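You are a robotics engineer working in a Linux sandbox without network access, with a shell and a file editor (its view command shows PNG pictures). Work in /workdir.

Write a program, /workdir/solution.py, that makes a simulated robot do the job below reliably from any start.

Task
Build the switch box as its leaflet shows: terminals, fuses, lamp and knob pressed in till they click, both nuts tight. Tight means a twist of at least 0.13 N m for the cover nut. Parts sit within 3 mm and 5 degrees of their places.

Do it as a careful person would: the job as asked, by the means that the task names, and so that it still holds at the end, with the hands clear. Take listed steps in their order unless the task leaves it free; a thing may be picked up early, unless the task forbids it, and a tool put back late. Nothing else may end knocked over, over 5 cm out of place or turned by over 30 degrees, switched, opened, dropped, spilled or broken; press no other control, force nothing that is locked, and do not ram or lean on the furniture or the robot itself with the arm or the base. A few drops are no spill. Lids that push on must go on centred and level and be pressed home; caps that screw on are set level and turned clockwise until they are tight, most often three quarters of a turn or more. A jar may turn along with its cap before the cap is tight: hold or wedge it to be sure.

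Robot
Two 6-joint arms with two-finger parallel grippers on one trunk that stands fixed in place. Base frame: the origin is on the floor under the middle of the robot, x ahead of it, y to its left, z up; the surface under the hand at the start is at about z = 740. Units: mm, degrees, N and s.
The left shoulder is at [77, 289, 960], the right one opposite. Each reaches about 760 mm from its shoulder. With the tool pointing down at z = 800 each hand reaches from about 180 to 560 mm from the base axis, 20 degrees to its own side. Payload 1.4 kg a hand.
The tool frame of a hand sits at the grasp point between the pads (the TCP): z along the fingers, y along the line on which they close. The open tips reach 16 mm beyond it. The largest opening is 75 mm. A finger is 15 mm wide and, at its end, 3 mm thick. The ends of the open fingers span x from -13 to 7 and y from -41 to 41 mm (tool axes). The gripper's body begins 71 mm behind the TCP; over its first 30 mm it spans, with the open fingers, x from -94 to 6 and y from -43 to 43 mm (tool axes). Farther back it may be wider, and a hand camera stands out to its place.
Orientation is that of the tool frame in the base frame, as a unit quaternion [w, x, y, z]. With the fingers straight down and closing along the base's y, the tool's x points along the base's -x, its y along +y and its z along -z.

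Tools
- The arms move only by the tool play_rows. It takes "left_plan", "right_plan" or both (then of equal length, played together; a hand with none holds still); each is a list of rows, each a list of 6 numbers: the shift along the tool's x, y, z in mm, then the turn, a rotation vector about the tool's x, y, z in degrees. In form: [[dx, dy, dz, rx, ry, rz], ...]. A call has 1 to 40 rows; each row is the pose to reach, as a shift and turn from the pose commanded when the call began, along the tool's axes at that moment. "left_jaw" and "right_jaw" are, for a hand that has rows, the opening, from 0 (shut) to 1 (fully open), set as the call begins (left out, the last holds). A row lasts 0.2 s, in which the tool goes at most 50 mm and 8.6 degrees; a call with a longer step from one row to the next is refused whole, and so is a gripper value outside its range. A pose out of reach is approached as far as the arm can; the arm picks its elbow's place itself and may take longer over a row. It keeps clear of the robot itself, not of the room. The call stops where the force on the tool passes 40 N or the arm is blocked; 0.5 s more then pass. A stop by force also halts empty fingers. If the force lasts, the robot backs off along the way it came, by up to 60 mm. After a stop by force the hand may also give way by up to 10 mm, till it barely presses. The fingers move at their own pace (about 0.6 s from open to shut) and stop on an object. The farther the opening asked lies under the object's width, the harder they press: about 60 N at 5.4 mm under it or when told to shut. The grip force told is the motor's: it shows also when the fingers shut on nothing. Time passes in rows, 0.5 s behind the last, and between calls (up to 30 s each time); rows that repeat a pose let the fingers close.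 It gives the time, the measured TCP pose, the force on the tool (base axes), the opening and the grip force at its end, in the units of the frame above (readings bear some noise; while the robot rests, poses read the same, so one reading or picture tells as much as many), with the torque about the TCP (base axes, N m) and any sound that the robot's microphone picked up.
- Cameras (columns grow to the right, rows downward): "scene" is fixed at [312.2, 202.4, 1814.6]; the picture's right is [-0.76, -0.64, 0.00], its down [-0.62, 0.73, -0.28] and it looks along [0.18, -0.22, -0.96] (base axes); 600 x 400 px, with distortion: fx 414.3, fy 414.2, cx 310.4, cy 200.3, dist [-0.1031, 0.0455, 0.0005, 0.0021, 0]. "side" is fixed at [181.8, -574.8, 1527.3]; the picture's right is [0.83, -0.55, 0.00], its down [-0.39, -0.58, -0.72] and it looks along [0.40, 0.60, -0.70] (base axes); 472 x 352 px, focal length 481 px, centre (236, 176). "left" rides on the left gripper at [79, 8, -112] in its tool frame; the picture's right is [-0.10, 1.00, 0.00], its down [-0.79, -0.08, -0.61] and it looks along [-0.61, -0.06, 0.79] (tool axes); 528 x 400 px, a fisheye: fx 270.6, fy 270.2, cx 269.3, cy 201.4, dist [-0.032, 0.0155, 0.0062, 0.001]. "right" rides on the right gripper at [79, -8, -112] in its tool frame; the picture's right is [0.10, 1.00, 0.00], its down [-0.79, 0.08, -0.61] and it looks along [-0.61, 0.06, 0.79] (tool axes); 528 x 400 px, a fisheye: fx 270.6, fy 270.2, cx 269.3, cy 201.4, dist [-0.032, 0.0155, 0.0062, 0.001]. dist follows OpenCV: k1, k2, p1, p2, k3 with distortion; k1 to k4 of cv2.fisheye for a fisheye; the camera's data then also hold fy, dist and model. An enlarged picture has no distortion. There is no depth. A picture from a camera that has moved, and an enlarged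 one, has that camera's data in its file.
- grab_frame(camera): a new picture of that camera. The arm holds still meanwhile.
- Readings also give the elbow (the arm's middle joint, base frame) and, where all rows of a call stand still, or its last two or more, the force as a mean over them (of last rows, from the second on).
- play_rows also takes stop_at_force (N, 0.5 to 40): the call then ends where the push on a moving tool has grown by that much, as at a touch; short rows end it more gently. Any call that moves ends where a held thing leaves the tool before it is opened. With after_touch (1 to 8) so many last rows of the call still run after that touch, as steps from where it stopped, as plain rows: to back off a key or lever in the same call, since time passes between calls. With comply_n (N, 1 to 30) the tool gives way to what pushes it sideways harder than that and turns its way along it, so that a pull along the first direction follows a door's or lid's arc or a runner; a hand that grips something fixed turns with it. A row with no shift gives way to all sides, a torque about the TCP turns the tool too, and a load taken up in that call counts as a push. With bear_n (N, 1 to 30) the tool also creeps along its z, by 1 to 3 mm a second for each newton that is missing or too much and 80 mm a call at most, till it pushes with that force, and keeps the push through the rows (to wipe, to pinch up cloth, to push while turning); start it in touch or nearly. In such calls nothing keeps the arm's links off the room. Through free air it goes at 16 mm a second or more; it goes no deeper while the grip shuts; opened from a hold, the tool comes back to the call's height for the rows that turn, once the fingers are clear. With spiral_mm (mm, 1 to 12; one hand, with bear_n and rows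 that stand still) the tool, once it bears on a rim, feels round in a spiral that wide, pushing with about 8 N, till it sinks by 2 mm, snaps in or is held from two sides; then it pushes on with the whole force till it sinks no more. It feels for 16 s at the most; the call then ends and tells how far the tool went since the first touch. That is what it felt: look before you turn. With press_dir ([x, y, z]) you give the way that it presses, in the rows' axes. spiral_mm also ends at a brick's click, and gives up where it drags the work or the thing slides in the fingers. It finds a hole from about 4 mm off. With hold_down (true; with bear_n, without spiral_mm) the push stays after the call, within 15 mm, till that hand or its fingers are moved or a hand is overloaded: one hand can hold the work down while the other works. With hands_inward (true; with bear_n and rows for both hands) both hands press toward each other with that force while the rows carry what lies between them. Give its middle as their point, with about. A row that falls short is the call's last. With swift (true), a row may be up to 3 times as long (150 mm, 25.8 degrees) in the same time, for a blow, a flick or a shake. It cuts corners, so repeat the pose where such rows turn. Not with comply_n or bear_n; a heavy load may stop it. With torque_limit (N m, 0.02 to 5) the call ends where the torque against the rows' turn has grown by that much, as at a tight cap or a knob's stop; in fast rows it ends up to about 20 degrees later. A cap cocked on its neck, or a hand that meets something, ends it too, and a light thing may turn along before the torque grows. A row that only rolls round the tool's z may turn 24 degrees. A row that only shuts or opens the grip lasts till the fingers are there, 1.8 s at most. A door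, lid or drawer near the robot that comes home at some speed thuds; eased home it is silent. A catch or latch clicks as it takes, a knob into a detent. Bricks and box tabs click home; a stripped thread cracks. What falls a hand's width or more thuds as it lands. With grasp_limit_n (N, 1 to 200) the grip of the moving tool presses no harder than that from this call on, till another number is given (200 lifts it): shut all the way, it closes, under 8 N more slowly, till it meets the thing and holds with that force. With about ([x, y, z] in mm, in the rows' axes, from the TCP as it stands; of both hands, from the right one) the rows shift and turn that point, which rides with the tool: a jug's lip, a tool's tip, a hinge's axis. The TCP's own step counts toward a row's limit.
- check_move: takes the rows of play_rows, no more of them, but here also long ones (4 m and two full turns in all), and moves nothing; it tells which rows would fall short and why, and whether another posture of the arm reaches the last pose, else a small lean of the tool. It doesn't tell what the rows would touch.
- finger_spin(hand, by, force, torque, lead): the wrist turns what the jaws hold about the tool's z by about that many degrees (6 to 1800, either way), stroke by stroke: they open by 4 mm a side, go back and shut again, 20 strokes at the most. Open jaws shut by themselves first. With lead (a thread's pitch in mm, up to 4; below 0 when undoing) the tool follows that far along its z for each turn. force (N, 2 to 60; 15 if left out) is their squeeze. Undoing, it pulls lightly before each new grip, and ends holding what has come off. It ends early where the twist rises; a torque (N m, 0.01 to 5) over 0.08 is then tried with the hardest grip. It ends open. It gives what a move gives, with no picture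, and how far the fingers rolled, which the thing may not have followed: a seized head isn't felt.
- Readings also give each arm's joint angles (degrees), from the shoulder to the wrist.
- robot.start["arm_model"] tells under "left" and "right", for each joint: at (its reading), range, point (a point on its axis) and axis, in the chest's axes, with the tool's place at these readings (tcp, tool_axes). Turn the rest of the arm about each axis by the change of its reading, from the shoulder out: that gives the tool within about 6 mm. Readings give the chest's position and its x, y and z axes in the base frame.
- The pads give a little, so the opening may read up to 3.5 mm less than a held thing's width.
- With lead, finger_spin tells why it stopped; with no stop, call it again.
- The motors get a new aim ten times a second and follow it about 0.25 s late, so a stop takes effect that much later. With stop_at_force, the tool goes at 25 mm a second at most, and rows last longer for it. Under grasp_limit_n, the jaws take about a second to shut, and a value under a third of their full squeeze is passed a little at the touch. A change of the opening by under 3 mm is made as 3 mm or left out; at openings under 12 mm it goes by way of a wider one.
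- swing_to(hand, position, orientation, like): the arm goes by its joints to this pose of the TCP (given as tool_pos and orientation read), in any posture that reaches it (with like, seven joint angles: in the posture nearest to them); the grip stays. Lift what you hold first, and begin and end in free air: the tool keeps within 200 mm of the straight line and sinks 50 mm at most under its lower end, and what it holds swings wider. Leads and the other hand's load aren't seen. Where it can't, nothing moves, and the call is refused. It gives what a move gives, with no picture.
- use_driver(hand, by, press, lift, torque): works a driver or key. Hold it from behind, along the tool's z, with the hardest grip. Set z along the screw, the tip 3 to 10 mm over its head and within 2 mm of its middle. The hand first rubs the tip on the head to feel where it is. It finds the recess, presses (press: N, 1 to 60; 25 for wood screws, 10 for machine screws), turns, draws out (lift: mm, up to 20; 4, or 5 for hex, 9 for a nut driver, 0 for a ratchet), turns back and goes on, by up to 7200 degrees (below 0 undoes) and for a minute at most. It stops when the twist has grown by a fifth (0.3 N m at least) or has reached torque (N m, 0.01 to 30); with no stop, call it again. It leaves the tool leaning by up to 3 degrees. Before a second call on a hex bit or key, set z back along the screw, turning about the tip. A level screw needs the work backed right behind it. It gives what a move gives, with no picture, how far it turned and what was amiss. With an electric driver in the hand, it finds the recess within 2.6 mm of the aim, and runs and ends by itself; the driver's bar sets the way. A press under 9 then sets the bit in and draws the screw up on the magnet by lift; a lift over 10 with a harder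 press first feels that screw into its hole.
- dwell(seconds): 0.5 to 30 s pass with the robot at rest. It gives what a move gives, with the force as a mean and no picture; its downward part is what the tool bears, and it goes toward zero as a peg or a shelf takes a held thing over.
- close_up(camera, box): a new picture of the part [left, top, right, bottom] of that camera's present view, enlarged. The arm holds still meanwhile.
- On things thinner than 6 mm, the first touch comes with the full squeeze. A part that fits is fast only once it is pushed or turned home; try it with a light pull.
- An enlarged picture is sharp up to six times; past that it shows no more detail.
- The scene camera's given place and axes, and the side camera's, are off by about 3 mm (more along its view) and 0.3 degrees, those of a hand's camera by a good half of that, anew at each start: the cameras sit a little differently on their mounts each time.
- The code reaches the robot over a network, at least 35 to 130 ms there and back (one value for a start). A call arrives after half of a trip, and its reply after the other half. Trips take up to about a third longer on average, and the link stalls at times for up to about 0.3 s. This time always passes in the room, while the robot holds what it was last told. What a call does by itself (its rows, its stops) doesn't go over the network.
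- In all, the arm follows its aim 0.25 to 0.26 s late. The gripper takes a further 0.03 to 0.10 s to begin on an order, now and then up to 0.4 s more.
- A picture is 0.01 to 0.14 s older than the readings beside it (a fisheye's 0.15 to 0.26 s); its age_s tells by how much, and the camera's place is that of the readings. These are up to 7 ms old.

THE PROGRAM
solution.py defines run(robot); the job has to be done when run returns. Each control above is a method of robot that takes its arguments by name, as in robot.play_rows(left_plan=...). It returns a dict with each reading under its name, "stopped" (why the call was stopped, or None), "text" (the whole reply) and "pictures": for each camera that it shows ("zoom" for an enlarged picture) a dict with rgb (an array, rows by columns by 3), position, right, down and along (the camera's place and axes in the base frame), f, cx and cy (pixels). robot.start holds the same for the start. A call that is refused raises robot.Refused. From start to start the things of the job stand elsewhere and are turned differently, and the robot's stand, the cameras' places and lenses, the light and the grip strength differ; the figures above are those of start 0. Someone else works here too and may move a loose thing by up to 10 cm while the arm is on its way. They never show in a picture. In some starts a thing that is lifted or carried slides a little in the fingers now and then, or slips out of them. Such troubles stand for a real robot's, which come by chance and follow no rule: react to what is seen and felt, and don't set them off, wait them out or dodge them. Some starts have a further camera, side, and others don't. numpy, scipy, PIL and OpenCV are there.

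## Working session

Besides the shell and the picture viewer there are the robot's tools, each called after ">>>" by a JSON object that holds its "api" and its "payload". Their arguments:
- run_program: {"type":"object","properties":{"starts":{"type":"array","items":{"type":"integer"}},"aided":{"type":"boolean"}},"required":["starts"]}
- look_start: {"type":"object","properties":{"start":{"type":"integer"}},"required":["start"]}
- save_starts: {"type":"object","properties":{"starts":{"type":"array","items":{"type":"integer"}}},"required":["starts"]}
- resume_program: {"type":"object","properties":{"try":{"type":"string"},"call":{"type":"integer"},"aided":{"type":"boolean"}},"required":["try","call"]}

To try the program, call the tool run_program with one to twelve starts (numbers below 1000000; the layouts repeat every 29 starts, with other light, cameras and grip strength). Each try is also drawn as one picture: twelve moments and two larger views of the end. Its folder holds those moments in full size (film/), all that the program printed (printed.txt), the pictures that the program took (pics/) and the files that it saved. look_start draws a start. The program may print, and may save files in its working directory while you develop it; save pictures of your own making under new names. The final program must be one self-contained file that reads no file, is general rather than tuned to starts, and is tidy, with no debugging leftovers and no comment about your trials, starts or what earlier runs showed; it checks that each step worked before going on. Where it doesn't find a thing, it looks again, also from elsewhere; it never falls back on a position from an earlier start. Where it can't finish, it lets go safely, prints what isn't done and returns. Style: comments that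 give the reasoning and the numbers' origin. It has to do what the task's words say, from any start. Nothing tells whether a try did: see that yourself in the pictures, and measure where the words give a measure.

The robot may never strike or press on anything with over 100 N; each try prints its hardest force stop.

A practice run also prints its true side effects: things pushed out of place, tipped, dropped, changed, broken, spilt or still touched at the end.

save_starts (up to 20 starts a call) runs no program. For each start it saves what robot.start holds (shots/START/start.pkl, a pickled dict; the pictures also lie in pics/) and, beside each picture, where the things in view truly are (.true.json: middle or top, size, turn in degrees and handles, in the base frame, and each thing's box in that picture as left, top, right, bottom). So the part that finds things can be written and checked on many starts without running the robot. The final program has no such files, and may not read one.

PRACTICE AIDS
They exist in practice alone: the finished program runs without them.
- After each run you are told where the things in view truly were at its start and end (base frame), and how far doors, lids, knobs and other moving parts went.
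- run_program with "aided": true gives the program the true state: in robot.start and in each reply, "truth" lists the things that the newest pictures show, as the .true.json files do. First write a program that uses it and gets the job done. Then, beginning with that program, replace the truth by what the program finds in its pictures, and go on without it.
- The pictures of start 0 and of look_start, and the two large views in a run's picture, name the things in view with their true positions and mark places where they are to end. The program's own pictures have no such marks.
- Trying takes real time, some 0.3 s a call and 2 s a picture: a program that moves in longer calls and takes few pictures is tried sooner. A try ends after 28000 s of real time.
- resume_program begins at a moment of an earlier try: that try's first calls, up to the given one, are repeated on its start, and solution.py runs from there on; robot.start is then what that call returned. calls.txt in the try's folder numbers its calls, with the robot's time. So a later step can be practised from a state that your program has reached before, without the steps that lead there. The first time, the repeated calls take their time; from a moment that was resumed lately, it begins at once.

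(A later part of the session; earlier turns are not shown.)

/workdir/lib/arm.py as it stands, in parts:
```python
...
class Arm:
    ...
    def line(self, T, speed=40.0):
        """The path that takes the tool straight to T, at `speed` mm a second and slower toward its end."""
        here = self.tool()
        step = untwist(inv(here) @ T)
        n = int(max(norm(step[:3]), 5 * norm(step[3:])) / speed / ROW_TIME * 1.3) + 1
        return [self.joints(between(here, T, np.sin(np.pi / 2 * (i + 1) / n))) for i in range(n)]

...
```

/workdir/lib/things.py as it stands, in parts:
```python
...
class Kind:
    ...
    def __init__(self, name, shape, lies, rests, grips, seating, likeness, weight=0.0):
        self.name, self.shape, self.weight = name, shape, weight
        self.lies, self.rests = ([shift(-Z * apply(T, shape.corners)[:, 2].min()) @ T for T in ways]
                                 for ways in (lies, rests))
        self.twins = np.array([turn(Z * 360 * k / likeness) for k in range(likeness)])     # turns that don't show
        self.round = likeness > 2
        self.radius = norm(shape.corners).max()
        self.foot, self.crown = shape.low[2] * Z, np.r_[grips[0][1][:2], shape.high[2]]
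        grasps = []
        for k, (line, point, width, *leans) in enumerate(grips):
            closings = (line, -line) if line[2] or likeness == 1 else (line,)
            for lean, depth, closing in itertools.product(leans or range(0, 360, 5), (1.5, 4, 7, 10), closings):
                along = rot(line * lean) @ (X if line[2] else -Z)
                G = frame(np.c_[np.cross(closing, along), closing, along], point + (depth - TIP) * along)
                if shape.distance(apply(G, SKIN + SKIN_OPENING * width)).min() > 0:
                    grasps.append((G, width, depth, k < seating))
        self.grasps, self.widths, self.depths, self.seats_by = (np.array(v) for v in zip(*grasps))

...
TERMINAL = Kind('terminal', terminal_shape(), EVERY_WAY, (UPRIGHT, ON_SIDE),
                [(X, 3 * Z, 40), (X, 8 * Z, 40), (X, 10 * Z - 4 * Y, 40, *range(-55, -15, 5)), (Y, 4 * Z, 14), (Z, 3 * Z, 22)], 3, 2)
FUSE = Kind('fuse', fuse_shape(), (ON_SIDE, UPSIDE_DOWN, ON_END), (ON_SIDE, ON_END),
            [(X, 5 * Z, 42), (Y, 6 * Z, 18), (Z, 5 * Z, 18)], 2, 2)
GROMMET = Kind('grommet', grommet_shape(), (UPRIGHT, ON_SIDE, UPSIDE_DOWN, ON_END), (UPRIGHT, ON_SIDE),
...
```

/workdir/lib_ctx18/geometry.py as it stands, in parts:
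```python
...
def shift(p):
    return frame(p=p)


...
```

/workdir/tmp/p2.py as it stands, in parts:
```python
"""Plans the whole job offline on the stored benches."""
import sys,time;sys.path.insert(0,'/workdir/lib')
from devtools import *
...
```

```bash
cd /workdir && rm -rf libA && cp -r lib libA && python3 - <<'E'
p='libA/things.py';s=open(p).read()
s=s.replace(", (Y, 4 * Z, 14), (Z, 3 * Z, 22)], 3, 2)",", (Y, 4 * Z, 14)], 3, 2)").replace(", (Y, 6 * Z, 18), (Z, 5 * Z, 18)], 2, 2)",", (Y, 6 * Z, 18)], 2, 2)")
open(p,'w').write(s)
E
diff lib/things.py libA/things.py; sed 's#/workdir/lib#/workdir/libA#' tmp/p2.py > tmp/p2A.py; sleep 45; (python3 tmp/p2A.py -v 0 1 2 3 4 5 6 7 8 9 10 11 12 13 14 > tmp/p2_A1.txt &  python3 tmp/p2A.py -v 15 16 17 18 19 20 21 22 23 24 25 26 27 28 > tmp/p2_A2.txt; wait); cat tmp/p2_A1.txt tmp/p2_A2.txt > tmp/p2_A.txt; diff <(sed 's/ [0-9.]*s / /' tmp/p2_v5.txt) <(sed 's/ [0-9.]*s / /' tmp/p2_A.txt) | grep '^[<>]' | cut -c1-250
```

```text
51c51
<                 [(X, 3 * Z, 40), (X, 8 * Z, 40), (X, 10 * Z - 4 * Y, 40, *range(-55, -15, 5)), (Y, 4 * Z, 14), (Z, 3 * Z, 22)], 3, 2)
---
>                 [(X, 3 * Z, 40), (X, 8 * Z, 40), (X, 10 * Z - 4 * Y, 40, *range(-55, -15, 5)), (Y, 4 * Z, 14)], 3, 2)
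53c53
<             [(X, 5 * Z, 42), (Y, 6 * Z, 18), (Z, 5 * Z, 18)], 2, 2)
---
>             [(X, 5 * Z, 42), (Y, 6 * Z, 18)], 2, 2)
<    fuse car r w18 d4.0 CD30>CD30 (0.0,0.0)@-129,-70,9 | r w42 d1.5 BD35>CD55 (0.0,1.4) 
>    fuse car r w42 d4.0 CD30>CD30 (0.1,0.0)@-129,-290,9 | r w42 d1.5 BD35>CD55 (0.0,1.4) 
<    green te r w22 d1.5 CD0>CD0 (0.0,0.0)@-110,-149,7 | r w40 d1.5 BD35>CD55 (0.0,0.0)@-130,-70,14 | l w40 d7.0 BD5>BD5 (0.0,0.0) 
>    green te r w40 d1.5 CD25>CD25 (0.0,0.0)@-110,-149,7 | r w40 d1.5 BD35>CD55 (0.0,0.0)@-130,-70,14 | l w40 d7.0 BD5>BD5 (0.0,0.0) 
<    blue ter r w22 d1.5 BD0>CD0 (0.0,0.0)@-70,-250,7 | r w40 d1.5 BD35>CD55 (0.0,0.0)@-130,190,14 | l w40 d1.5 CD40>CD40 (0.0,0.2) 
>    blue ter r w40 d1.5 CD35>CD35 (0.6,0.1)@-70,-250,7 | r w40 d1.5 BD35>CD55 (0.0,0.0)@-130,190,14 | l w40 d1.5 CD40>CD40 (0.0,0.2) 
<    fuse car r w18 d4.0 CD25>CD25 (0.0,0.0)@-110,-210,9 | r w42 d4.0 BD35>CD55 (0.0,0.3)@35,-175,16 | r w42 d1.5 CD25>CD25 (0.0,0.1) 
>    fuse car r w42 d1.5 BD20>BD20 (4.7,0.0)@-110,-210,9 | r w42 d4.0 BD35>CD55 (0.0,0.3)@35,-175,16 | r w42 d1.5 CD25>CD25 (0.0,0.1) 
< 10 moves 22 
> 10 moves 19 
<    fuse car r w18 d4.0 CD30>CD30 (0.0,0.0)@-130,-210,9 | r w42 d1.5 BD35>CD55 (0.0,1.5) 
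<    fuse car r w42 d4.0 CD10>CD10 (0.0,0.0)@-130,-50,9 | r w42 d1.5 CD50>BD40 (0.0,0.1)@35,-235,16 | r w18 d1.5 CD40>CD40 (0.0,0.4) 
>    fuse car r w42 d4.0 CD10>CD10 (0.0,0.0)@-130,-50,9 | r w42 d1.5 BD35>CD55 (0.0,1.5) 
>   the fuse carrier had to be shoved into the open 
>   the fuse carrier had to be shoved into the open 
>   the fuse carrier had to be shoved into the open 
>   no fuse carrier is in reach 
<    blue ter r w22 d1.5 CD0>CD0 (0.0,0.0)@-130,-291,7 | r w40 d1.5 BD35>CD55 (0.0,0.0)@-130,-111,14 | r w40 d10.0 CD25>CD25 (0.0,0.4) 
>    blue ter r w40 d1.5 CD20>CD20 (0.0,0.0)@-130,-111,7 | r w40 d1.5 BD35>CD55 (0.0,0.0)@-130,-111,14 | r w40 d10.0 CD25>CD25 (0.0,0.4) 
<    grey ter r w22 d4.0 CD31>CD10 (0.1,0.1)@-130,-30,7 | l w40 d1.5 BD35>CD55 (0.0,0.0)@-130,290,14 | l w40 d1.5 CD25>CD25 (0.0,0.4) 
<    fuse car r w18 d4.0 CD15>CD15 (0.0,0.0)@-70,-170,9 | r w42 d1.5 BD35>CD55 (0.0,1.4) 
>   the grey terminal had to be shoved into the open 
>   the grey terminal had to be shoved into the open 
>    grey ter r w40 d1.5 CD24>CD15 (24.3,0.0)@-130,-110,7 | r w40 d1.5 BD35>CD55 (0.0,0.0)@-130,-110,14 | l w40 d1.5 CD25>CD25 (0.0,0.4) 
>    fuse car r w42 d1.5 CD35>CD35 (0.0,0.0)@-70,-250,9 | r w42 d1.5 BD35>CD55 (0.0,1.4) 
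<    grey ter r w22 d1.5 CD26>BD0 (0.1,0.0)@-130,-91,7 | l w40 d1.5 BD35>CD55 (0.0,0.0)@-130,-91,14 | l w40 d4.0 CD20>CD20 (0.0,0.3) 
>    grey ter r w40 d1.5 CD24>BD10 (0.2,0.0)@-130,-291,7 | r w40 d1.5 BD35>CD55 (0.0,0.0)@-130,-91,14 | l w40 d4.0 CD20>CD20 (0.0,0.3) 
< 15 moves 17 
<    green te l w22 d1.5 BD12>CD10 (0.0,0.0)@-130,89,7 | l w40 d1.5 BD35>CD55 (0.0,0.0)@-50,169,14 | l w40 d7.0 CD40>CD40 (0.0,0.2) 
> 15 moves 15 
>    green te r w40 d1.5 BD16>CD5 (0.0,0.0)@-130,9,7 | r w40 d1.5 BD35>CD55 (0.0,0.0)@-130,89,14 | l w40 d7.0 CD40>CD40 (0.0,0.2) 
<    fuse car r w18 d4.0 CD30>CD30 (0.0,0.0)@-130,-191,9 | r w42 d1.5 BD35>CD55 (0.0,1.4) 
<    fuse car r w18 d1.5 CD25>CD25 (0.1,0.2) 
>    fuse car r w18 d1.5 CD30>CD30 (0.1,0.1) 
>   the fuse carrier had to be shoved into the open 
>   the fuse carrier had to be shoved into the open 
>   the fuse carrier had to be shoved into the open 
>   no fuse carrier is in reach 
<    grey ter r w22 d1.5 CD18>CD30 (0.3,0.0)@-130,-211,7 | r w40 d1.5 BD35>CD55 (0.0,0.0)@-130,-131,14 | l w40 d4.0 CD20>CD20 (0.0,0.2) 
>   the grey terminal had to be shoved into the open 
>   the grey terminal had to be shoved into the open 
>    grey ter r w40 d1.5 CD20>BD5 (1.6,0.0)@-130,-211,7 | r w40 d1.5 BD35>CD55 (0.0,0.0)@-130,-131,14 | l w40 d4.0 CD20>CD20 (0.0,0.2) 
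<    fuse car r w18 d4.0 CD5>CD5 (0.0,0.0)@-70,-250,9 | r w42 d1.5 CD50>BD40 (0.0,0.1)@35,-235,16 | r w18 d1.5 CD25>CD25 (0.0,0.2) 
>    fuse car r w42 d4.0 CD10>CD10 (0.0,0.0)@-130,-10,9 | r w42 d1.5 CD50>BD40 (0.0,0.1)@35,-235,16 | r w18 d1.5 CD25>CD25 (0.0,0.2) 
< 18 moves 19 
> 18 moves 18 
<    fuse car r w18 d4.0 CD30>CD30 (0.0,0.0)@-130,-210,9 | r w42 d1.5 CD50>BD40 (0.0,0.1)@35,-235,16 | r w18 d1.5 CD45>CD45 (0.1,0.4) 
>   the fuse carrier had to be shoved into the open 
>   the fuse carrier had to be shoved into the open 
>   the fuse carrier had to be shoved into the open 
>    fuse car r w42 d1.5 CD45>BD45 (0.2,0.1)@35,-235,16 | r w18 d1.5 CD45>CD45 (0.1,0.4) 
< 19 moves 19 
> 19 moves 18 
<    grey ter r w22 d1.5 CD25>CD25 (0.0,0.0)@-130,-129,7 | r w40 d1.5 BD35>CD55 (0.0,0.0)@-130,-129,14 | l w40 d1.5 CD25>CD25 (0.0,0.4) 
>   the grey terminal had to be shoved into the open 
>    grey ter r w40 d1.5 CD45>BD45 (0.9,0.0)@-130,-129,14 | l w40 d1.5 CD25>CD25 (0.0,0.4) 
<    fuse car r w18 d4.0 CD20>CD20 (0.3,0.0)@-130,-290,9 | r w42 d1.5 BD35>CD55 (0.0,1.4) 
>    fuse car r w42 d4.0 CD0>BD0 (0.5,0.0)@-130,-290,9 | r w42 d1.5 BD35>CD55 (0.0,1.4) 
< 23 moves 18 
<    green te r w22 d1.5 CD20>CD20 (0.0,0.0)@-130,-70,7 | l w40 d1.5 BD35>CD55 (0.0,0.0)@-130,10,14 | l w40 d10.0 CD0>BD0 (0.0,0.0) 
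> 23 moves 16 
>    green te r w40 d1.5 CD20>CD20 (0.0,0.0)@-130,-70,7 | r w40 d1.5 BD35>CD55 (0.0,0.0)@-130,-70,14 | l w40 d10.0 CD0>BD0 (0.0,0.0) 
<    fuse car r w18 d1.5 CD35>CD35 (0.0,0.0)@-130,-290,9 | r w42 d1.5 BD35>CD55 (0.0,1.7) 
<    fuse car r w18 d1.5 CD40>CD40 (0.3,0.5) 
>    fuse car r w18 d1.5 CD50>CD50 (0.5,0.3) 
>   the fuse carrier had to be shoved into the open 
>   the fuse carrier had to be shoved into the open 
>   the fuse carrier had to be shoved into the open 
>   no fuse carrier is in reach 
< 27 moves 22 
> 27 moves 18 
<    grey ter r w22 d1.5 CD30>CD30 (0.5,0.0)@-130,51,7 | l w40 d1.5 BD35>CD55 (0.0,0.0)@-130,-69,14 | l w40 d1.5 CD25>CD25 (0.0,0.4) 
>   the grey terminal had to be shoved into the open 
>   the grey terminal had to be shoved into the open 
>   no grey terminal is in reach 
<    fuse car r w18 d1.5 CD35>CD35 (1.1,0.0)@-70,-169,9 | r w42 d1.5 CD50>BD40 (0.0,0.1)@35,-234,16 | r w18 d1.5 CD30>CD30 (0.0,0.3) 
>    fuse car r w42 d1.5 CD50>BD40 (5.2,0.1)@35,-234,16 | r w18 d1.5 CD30>CD30 (0.0,0.3) 
<    fuse car r w18 d4.0 CD5>CD5 (0.0,0.0)@-131,-290,9 | r w42 d1.5 CD50>BD40 (0.0,0.1)@34,-235,16 | r w18 d1.5 CD25>CD25 (0.0,0.2) 
>    fuse car r w42 d4.0 CD5>CD5 (0.0,0.0)@-131,-210,9 | r w42 d1.5 CD50>BD40 (0.0,0.1)@34,-235,16 | r w18 d1.5 CD25>CD25 (0.0,0.2) 
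```

```bash
cd /workdir && rm -rf libA && python3 - <<'E'
def sub(p,old,new):
    s=open(p).read();assert s.count(old)==1,(p,old,s.count(old));open(p,'w').write(s.replace(old,new))
sub('lib/things.py',"""                    grasps.append((G, width, depth, k < seating))
""","""                    # A tapered finger that gets too deep between a part's pins or feet jams there, so it stays 2.5 mm short.
                    grasps.append((shift(-2.5 * line[2] * along) @ G, width, depth, k < seating))
""")
E
sed -n 20,40p lib/things.py; (python3 tmp/p2.py -v 0 1 2 3 4 5 6 7 8 9 10 11 12 13 14 > tmp/p2_A1.txt &  python3 tmp/p2.py -v 15 16 17 18 19 20 21 22 23 24 25 26 27 28 > tmp/p2_A2.txt; wait); cat tmp/p2_A1.txt tmp/p2_A2.txt > tmp/p2_B.txt; diff <(sed 's/ [0-9.]*s / /' tmp/p2_v5.txt) <(sed 's/ [0-9.]*s / /' tmp/p2_B.txt) | grep '^[<>]' | cut -c1-170
```

```text
                                 for ways in (lies, rests))
        self.twins = np.array([turn(Z * 360 * k / likeness) for k in range(likeness)])     # turns that don't show
        self.round = likeness > 2
        self.radius = norm(shape.corners).max()
        self.foot, self.crown = shape.low[2] * Z, np.r_[grips[0][1][:2], shape.high[2]]
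        grasps = []
        for k, (line, point, width, *leans) in enumerate(grips):
            closings = (line, -line) if line[2] or likeness == 1 else (line,)
            for lean, depth, closing in itertools.product(leans or range(0, 360, 5), (1.5, 4, 7, 10), closings):
                along = rot(line * lean) @ (X if line[2] else -Z)
                G = frame(np.c_[np.cross(closing, along), closing, along], point + (depth - TIP) * along)
                if shape.distance(apply(G, SKIN + SKIN_OPENING * width)).min() > 0:
                    # A tapered finger that gets too deep between a part's pins or feet jams there, so it stays 2.5 mm short.
                    grasps.append((shift(-2.5 * line[2] * along) @ G, width, depth, k < seating))
        self.grasps, self.widths, self.depths, self.seats_by = (np.array(v) for v in zip(*grasps))

    def up(self, T):
        """The direction of the part at T that would be straight up in the lie that it is nearest to."""
        ups = np.vstack([(T @ self.twins)[:, :3, :3] @ lie[2, :3] for lie in (UPRIGHT, *self.lies)])
        return ups[ups[:, 2].argmax()]

<    fuse car r w42 d4.0 CD25>CD25 (0.0,0.0)@-90,-190,9 | r w42 d4.0 BD35>CD55 (0.0,0.6)@35,-175,16 | r w42 d1.5 CD20>CD20 (0.0,0.0) 
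>    fuse car r w18 d4.0 CD30>CD30 (0.0,0.0)@-90,-190,9 | r w42 d4.0 BD35>CD55 (0.0,0.6)@35,-175,16 | r w42 d1.5 CD20>CD20 (0.0,0.0) 
<    green te r w22 d1.5 CD0>CD0 (0.0,0.0)@-110,-149,7 | r w40 d1.5 BD35>CD55 (0.0,0.0)@-130,-70,14 | l w40 d7.0 BD5>BD5 (0.0,0.0) 
>    green te r w22 d4.0 CD10>CD10 (0.0,0.0)@-110,-149,7 | r w40 d1.5 BD35>CD55 (0.0,0.0)@-130,-70,14 | l w40 d7.0 BD5>BD5 (0.0,0.0) 
<    fuse car r w42 d4.0 BD5>BD5 (0.0,0.0)@-130,-90,9 | r w42 d1.5 BD35>CD55 (0.0,1.4) 
>    fuse car r w18 d7.0 CD20>CD20 (0.0,0.0)@-130,-170,9 | r w42 d1.5 BD35>CD55 (0.0,1.4) 
<    fuse car r w42 d7.0 BD1>BD0 (0.0,0.1)@-130,-290,9 | r w42 d1.5 CD50>BD40 (0.0,0.1)@35,-235,16 | r w18 d1.5 CD40>CD40 (0.0,0.4) 
>    fuse car r w18 d7.0 CD20>CD20 (0.0,0.0)@-130,-290,9 | r w42 d1.5 CD50>BD40 (0.0,0.1)@35,-235,16 | r w18 d1.5 CD40>CD40 (0.0,0.4) 
<    blue ter r w22 d1.5 BD0>CD0 (0.0,0.0)@-70,-250,7 | r w40 d1.5 BD35>CD55 (0.0,0.0)@-130,190,14 | l w40 d1.5 CD40>CD40 (0.0,0.2) 
>    blue ter r w22 d4.0 CD10>CD10 (0.0,0.0)@-70,-250,7 | r w40 d1.5 BD35>CD55 (0.0,0.0)@-130,190,14 | l w40 d1.5 CD40>CD40 (0.0,0.2) 
<    fuse car r w42 d4.0 CD0>BD0 (0.0,0.0)@-110,-210,9 | r w42 d1.5 BD35>CD55 (0.0,1.4) 
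>    fuse car r w18 d7.0 CD20>CD20 (0.0,0.0)@-110,-210,9 | r w42 d1.5 BD35>CD55 (0.0,1.4) 
<    green te r w40 d4.0 CD0>CD0 (0.1,0.0)@-131,-69,7 | r w40 d1.5 BD35>CD55 (0.0,0.0)@-131,-69,14 | l w40 d10.0 CD30>CD30 (0.0,0.1) 
>    green te r w22 d4.0 CD10>CD10 (0.0,0.0)@-131,11,7 | l w40 d1.5 BD35>CD55 (0.0,0.0)@-131,-69,14 | l w40 d10.0 CD30>CD30 (0.0,0.1) 
<    fuse car r w42 d4.0 CD0>CD0 (0.0,0.0)@-131,-289,9 | r w42 d1.5 CD50>BD40 (0.0,0.1)@34,-234,16 | r w18 d1.5 CD25>CD25 (0.0,0.2) 
>    fuse car r w18 d7.0 CD20>CD20 (0.0,0.0)@-51,-289,9 | r w42 d1.5 CD50>BD40 (0.0,0.1)@34,-234,16 | r w18 d1.5 CD25>CD25 (0.0,0.2) 
<    fuse car r w42 d4.0 CD0>BD0 (0.0,0.0)@-90,-230,9 | r w42 d4.0 BD35>CD55 (0.0,0.2)@35,-174,16 | r w42 d1.5 CD25>CD25 (0.0,0.1) 
>    fuse car r w18 d7.0 CD20>CD20 (0.0,0.0)@-130,-70,9 | r w42 d4.0 BD35>CD55 (0.0,0.2)@35,-174,16 | r w42 d1.5 CD25>CD25 (0.0,0.1) 
<    fuse car r w42 d4.0 CD10>CD10 (0.0,0.0)@-130,-50,9 | r w42 d1.5 CD50>BD40 (0.0,0.1)@35,-235,16 | r w18 d1.5 CD40>CD40 (0.0,0.4) 
>    fuse car r w18 d7.0 CD20>CD20 (0.0,0.0)@-130,-210,9 | r w42 d1.5 CD50>BD40 (0.0,0.1)@35,-235,16 | r w18 d1.5 CD40>CD40 (0.0,0.4) 
<    blue ter r w22 d1.5 CD0>CD0 (0.0,0.0)@-130,-291,7 | r w40 d1.5 BD35>CD55 (0.0,0.0)@-130,-111,14 | r w40 d10.0 CD25>CD25 (0.0,0.4) 
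>    blue ter r w22 d4.0 CD10>CD10 (0.0,0.0)@-130,129,7 | r w40 d1.5 BD35>CD55 (0.0,0.0)@-130,-111,14 | r w40 d10.0 CD25>CD25 (0.0,0.4) 
<    grey ter r w22 d4.0 CD31>CD10 (0.1,0.1)@-130,-30,7 | l w40 d1.5 BD35>CD55 (0.0,0.0)@-130,290,14 | l w40 d1.5 CD25>CD25 (0.0,0.4) 
<    fuse car r w18 d4.0 CD15>CD15 (0.0,0.0)@-70,-170,9 | r w42 d1.5 BD35>CD55 (0.0,1.4) 
>    grey ter r w22 d4.0 CD36>CD15 (0.1,0.0)@-130,-30,7 | l w40 d1.5 BD35>CD55 (0.0,0.0)@-130,290,14 | l w40 d1.5 CD25>CD25 (0.0,0.4) 
>    fuse car r w18 d7.0 CD20>CD20 (0.0,0.0)@-70,-170,9 | r w42 d1.5 BD35>CD55 (0.0,1.4) 
<    green te l w22 d1.5 BD12>CD10 (0.0,0.0)@-130,89,7 | l w40 d1.5 BD35>CD55 (0.0,0.0)@-50,169,14 | l w40 d7.0 CD40>CD40 (0.0,0.2) 
>    green te l w22 d4.0 BD12>CD10 (0.0,0.0)@-130,89,7 | l w40 d1.5 BD35>CD55 (0.0,0.0)@-50,169,14 | l w40 d7.0 CD40>CD40 (0.0,0.2) 
<    blue ter r w40 d4.0 BD17>CD0 (0.1,0.0)@-130,-211,7 | r w40 d1.5 BD35>CD55 (0.0,0.0)@-130,-131,14 | l w40 d4.0 CD0>BD0 (0.0,0.1) 
>    blue ter l w22 d4.0 BD13>CD10 (0.0,0.0)@-130,-131,7 | r w40 d1.5 BD35>CD55 (0.0,0.0)@-130,-131,14 | l w40 d4.0 CD0>BD0 (0.0,0.1) 
<    grey ter r w22 d1.5 CD18>CD30 (0.3,0.0)@-130,-211,7 | r w40 d1.5 BD35>CD55 (0.0,0.0)@-130,-131,14 | l w40 d4.0 CD20>CD20 (0.0,0.2) 
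>    grey ter r w22 d1.5 CD18>CD30 (0.1,0.0)@-130,-211,7 | r w40 d1.5 BD35>CD55 (0.0,0.0)@-130,-131,14 | l w40 d4.0 CD20>CD20 (0.0,0.2) 
<    fuse car r w42 d4.0 CD0>CD0 (0.0,0.0)@-130,-90,9 | r w42 d1.5 BD35>CD55 (0.0,1.4) 
<    fuse car r w18 d4.0 CD5>CD5 (0.0,0.0)@-70,-250,9 | r w42 d1.5 CD50>BD40 (0.0,0.1)@35,-235,16 | r w18 d1.5 CD25>CD25 (0.0,0.2) 
>    fuse car r w18 d7.0 CD20>CD20 (0.0,0.0)@-50,-150,9 | r w42 d1.5 BD35>CD55 (0.0,1.4) 
>    fuse car r w18 d7.0 CD20>CD20 (0.0,0.0)@-130,-90,9 | r w42 d1.5 CD50>BD40 (0.0,0.1)@35,-235,16 | r w18 d1.5 CD25>CD25 (0.0,0.2) 
<    green te r w40 d1.5 CD18>BD10 (0.0,0.0)@-130,-290,7 | r w40 d1.5 BD35>CD55 (0.0,0.0)@-130,30,14 | l w40 d10.0 BD0>CD0 (0.0,0.0) 
>    green te l w22 d4.0 BD23>CD10 (0.0,0.0)@-130,190,7 | l w40 d1.5 BD35>CD55 (0.0,0.0)@-130,30,14 | l w40 d10.0 BD0>CD0 (0.0,0.0) 
<    fuse car r w18 d4.0 CD30>CD30 (0.0,0.0)@-130,-210,9 | r w42 d1.5 CD50>BD40 (0.0,0.1)@35,-235,16 | r w18 d1.5 CD45>CD45 (0.1,0.4) 
>    fuse car r w18 d4.0 CD30>CD30 (0.0,0.0)@-130,-290,9 | r w42 d1.5 CD50>BD40 (0.0,0.1)@35,-235,16 | r w18 d1.5 CD45>CD45 (0.1,0.4) 
<    grey ter r w22 d1.5 CD25>CD25 (0.0,0.0)@-130,-129,7 | r w40 d1.5 BD35>CD55 (0.0,0.0)@-130,-129,14 | l w40 d1.5 CD25>CD25 (0.0,0.4) 
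>    grey ter r w22 d4.0 CD25>CD25 (0.0,0.0)@-130,-129,7 | r w40 d1.5 BD35>CD55 (0.0,0.0)@-130,-129,14 | l w40 d1.5 CD25>CD25 (0.0,0.4) 
<    fuse car r w42 d4.0 CD0>CD0 (0.0,0.0)@-130,-290,9 | r w42 d1.5 BD35>CD55 (0.0,1.4) 
>    fuse car r w18 d7.0 CD20>CD20 (0.0,0.0)@-130,-130,9 | r w42 d1.5 BD35>CD55 (0.0,1.4) 
<    fuse car r w18 d4.0 CD20>CD20 (0.3,0.0)@-130,-290,9 | r w42 d1.5 BD35>CD55 (0.0,1.4) 
>    fuse car r w18 d7.0 CD20>CD20 (0.4,0.0)@-130,-290,9 | r w42 d1.5 BD35>CD55 (0.0,1.4) 
<    fuse car r w42 d4.0 CD0>CD0 (0.0,0.0)@-130,-290,9 | r w42 d1.5 BD35>CD55 (0.0,1.5) 
>    fuse car l w18 d7.0 CD20>CD20 (0.0,0.0)@-130,-150,9 | r w42 d1.5 BD35>CD55 (0.0,1.5) 
<    green te r w22 d1.5 CD20>CD20 (0.0,0.0)@-130,-70,7 | l w40 d1.5 BD35>CD55 (0.0,0.0)@-130,10,14 | l w40 d10.0 CD0>BD0 (0.0,0.0) 
>    green te r w22 d4.0 CD20>CD20 (0.0,0.0)@-130,-70,7 | l w40 d1.5 BD35>CD55 (0.0,0.0)@-130,10,14 | l w40 d10.0 CD0>BD0 (0.0,0.0) 
<    fuse car r w18 d1.5 CD35>CD35 (0.0,0.0)@-130,-290,9 | r w42 d1.5 BD35>CD55 (0.0,1.7) 
>    fuse car r w18 d4.0 CD35>CD35 (0.0,0.0)@-130,-290,9 | r w42 d1.5 BD35>CD55 (0.0,1.7) 
<    green te r w40 d4.0 BD0>BD0 (0.0,0.0)@-131,-171,7 | r w40 d1.5 BD35>CD55 (0.0,0.0)@-132,89,14 | r w40 d10.0 CD35>CD35 (0.0,0.1) 
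>    green te r w22 d4.0 CD10>CD10 (0.0,0.0)@-132,89,7 | r w40 d1.5 BD35>CD55 (0.0,0.0)@-132,89,14 | r w40 d10.0 CD35>CD35 (0.0,0.1) 
<    fuse car r w42 d4.0 CD0>CD0 (0.0,0.0)@-130,-150,9 | r w42 d4.0 BD35>CD55 (0.0,0.6)@35,-175,16 | r w42 d1.5 CD20>CD20 (0.0,0.0) 
>    fuse car r w18 d7.0 CD20>CD20 (0.0,0.0)@-130,-150,9 | r w42 d4.0 BD35>CD55 (0.0,0.6)@35,-175,16 | r w42 d1.5 CD20>CD20 (0.0,0.0) 
<    green te l w40 d1.5 CD15>CD15 (0.0,0.0)@-31,230,7 | l w40 d1.5 BD35>CD55 (0.0,0.0)@-131,10,14 | l w40 d10.0 BD0>CD0 (0.0,0.0) 
>    green te l w22 d4.0 CD25>CD25 (0.0,0.0)@-131,10,7 | l w40 d1.5 BD35>CD55 (0.0,0.0)@-131,10,14 | l w40 d10.0 BD0>CD0 (0.0,0.0) 
<    grey ter r w22 d1.5 CD30>CD30 (0.5,0.0)@-130,51,7 | l w40 d1.5 BD35>CD55 (0.0,0.0)@-130,-69,14 | l w40 d1.5 CD25>CD25 (0.0,0.4) 
>    grey ter r w22 d4.0 CD30>CD30 (0.5,0.0)@-130,51,7 | l w40 d1.5 BD35>CD55 (0.0,0.0)@-130,-69,14 | l w40 d1.5 CD25>CD25 (0.0,0.4) 
<    fuse car r w18 d1.5 CD35>CD35 (1.1,0.0)@-70,-169,9 | r w42 d1.5 CD50>BD40 (0.0,0.1)@35,-234,16 | r w18 d1.5 CD30>CD30 (0.0,0.3) 
>    fuse car r w18 d4.0 CD35>CD35 (1.1,0.0)@-70,-169,9 | r w42 d1.5 CD50>BD40 (0.0,0.1)@35,-234,16 | r w18 d1.5 CD30>CD30 (0.0,0.3) 
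<    cable gr l w28 d4.0 CD0>BD0 (0.0,0.0)@-130,-69,7 | r w28 d1.5 BD35>CD55 (0.1,0.0)@-50,-289,13 | r w13 d10.0 CD15>CD15 (0.0,0.0) 
>    cable gr r w25 d4.0 BD10>BD10 (0.0,0.0)@-130,-69,7 | l w28 d1.5 BD35>CD55 (0.1,0.0)@-130,-69,13 | r w13 d10.0 CD15>CD15 (0.0,0.0) 
<    fuse car r w18 d4.0 CD5>CD5 (0.0,0.0)@-131,-290,9 | r w42 d1.5 CD50>BD40 (0.0,0.1)@34,-235,16 | r w18 d1.5 CD25>CD25 (0.0,0.2) 
>    fuse car r w18 d7.0 CD20>CD20 (0.0,0.0)@-51,-290,9 | r w42 d1.5 CD50>BD40 (0.0,0.1)@34,-235,16 | r w18 d1.5 CD25>CD25 (0.0,0.2) 
```

```bash
cd /workdir; ls; wc -l lib/*.py
```

```text
build.py
exp
good
lib
lib_ctx10
lib_ctx11
lib_ctx12
lib_ctx13
lib_ctx14
lib_ctx15
lib_ctx16_rummage
lib_ctx17
lib_ctx18
lib_ctx4
lib_ctx5
lib_ctx7
lib_ctx9
pics
runs
shots
snap
solution.py
src
start0
tmp
trace.txt
   281 lib/arm.py
    46 lib/devtools.py
   217 lib/finding.py
   182 lib/geometry.py
   573 lib/hands.py
   225 lib/job.py
   219 lib/models.py
   136 lib/shapes.py
   421 lib/things.py
    55 lib/tracing.py
   215 lib/vision.py
  2570 total
```

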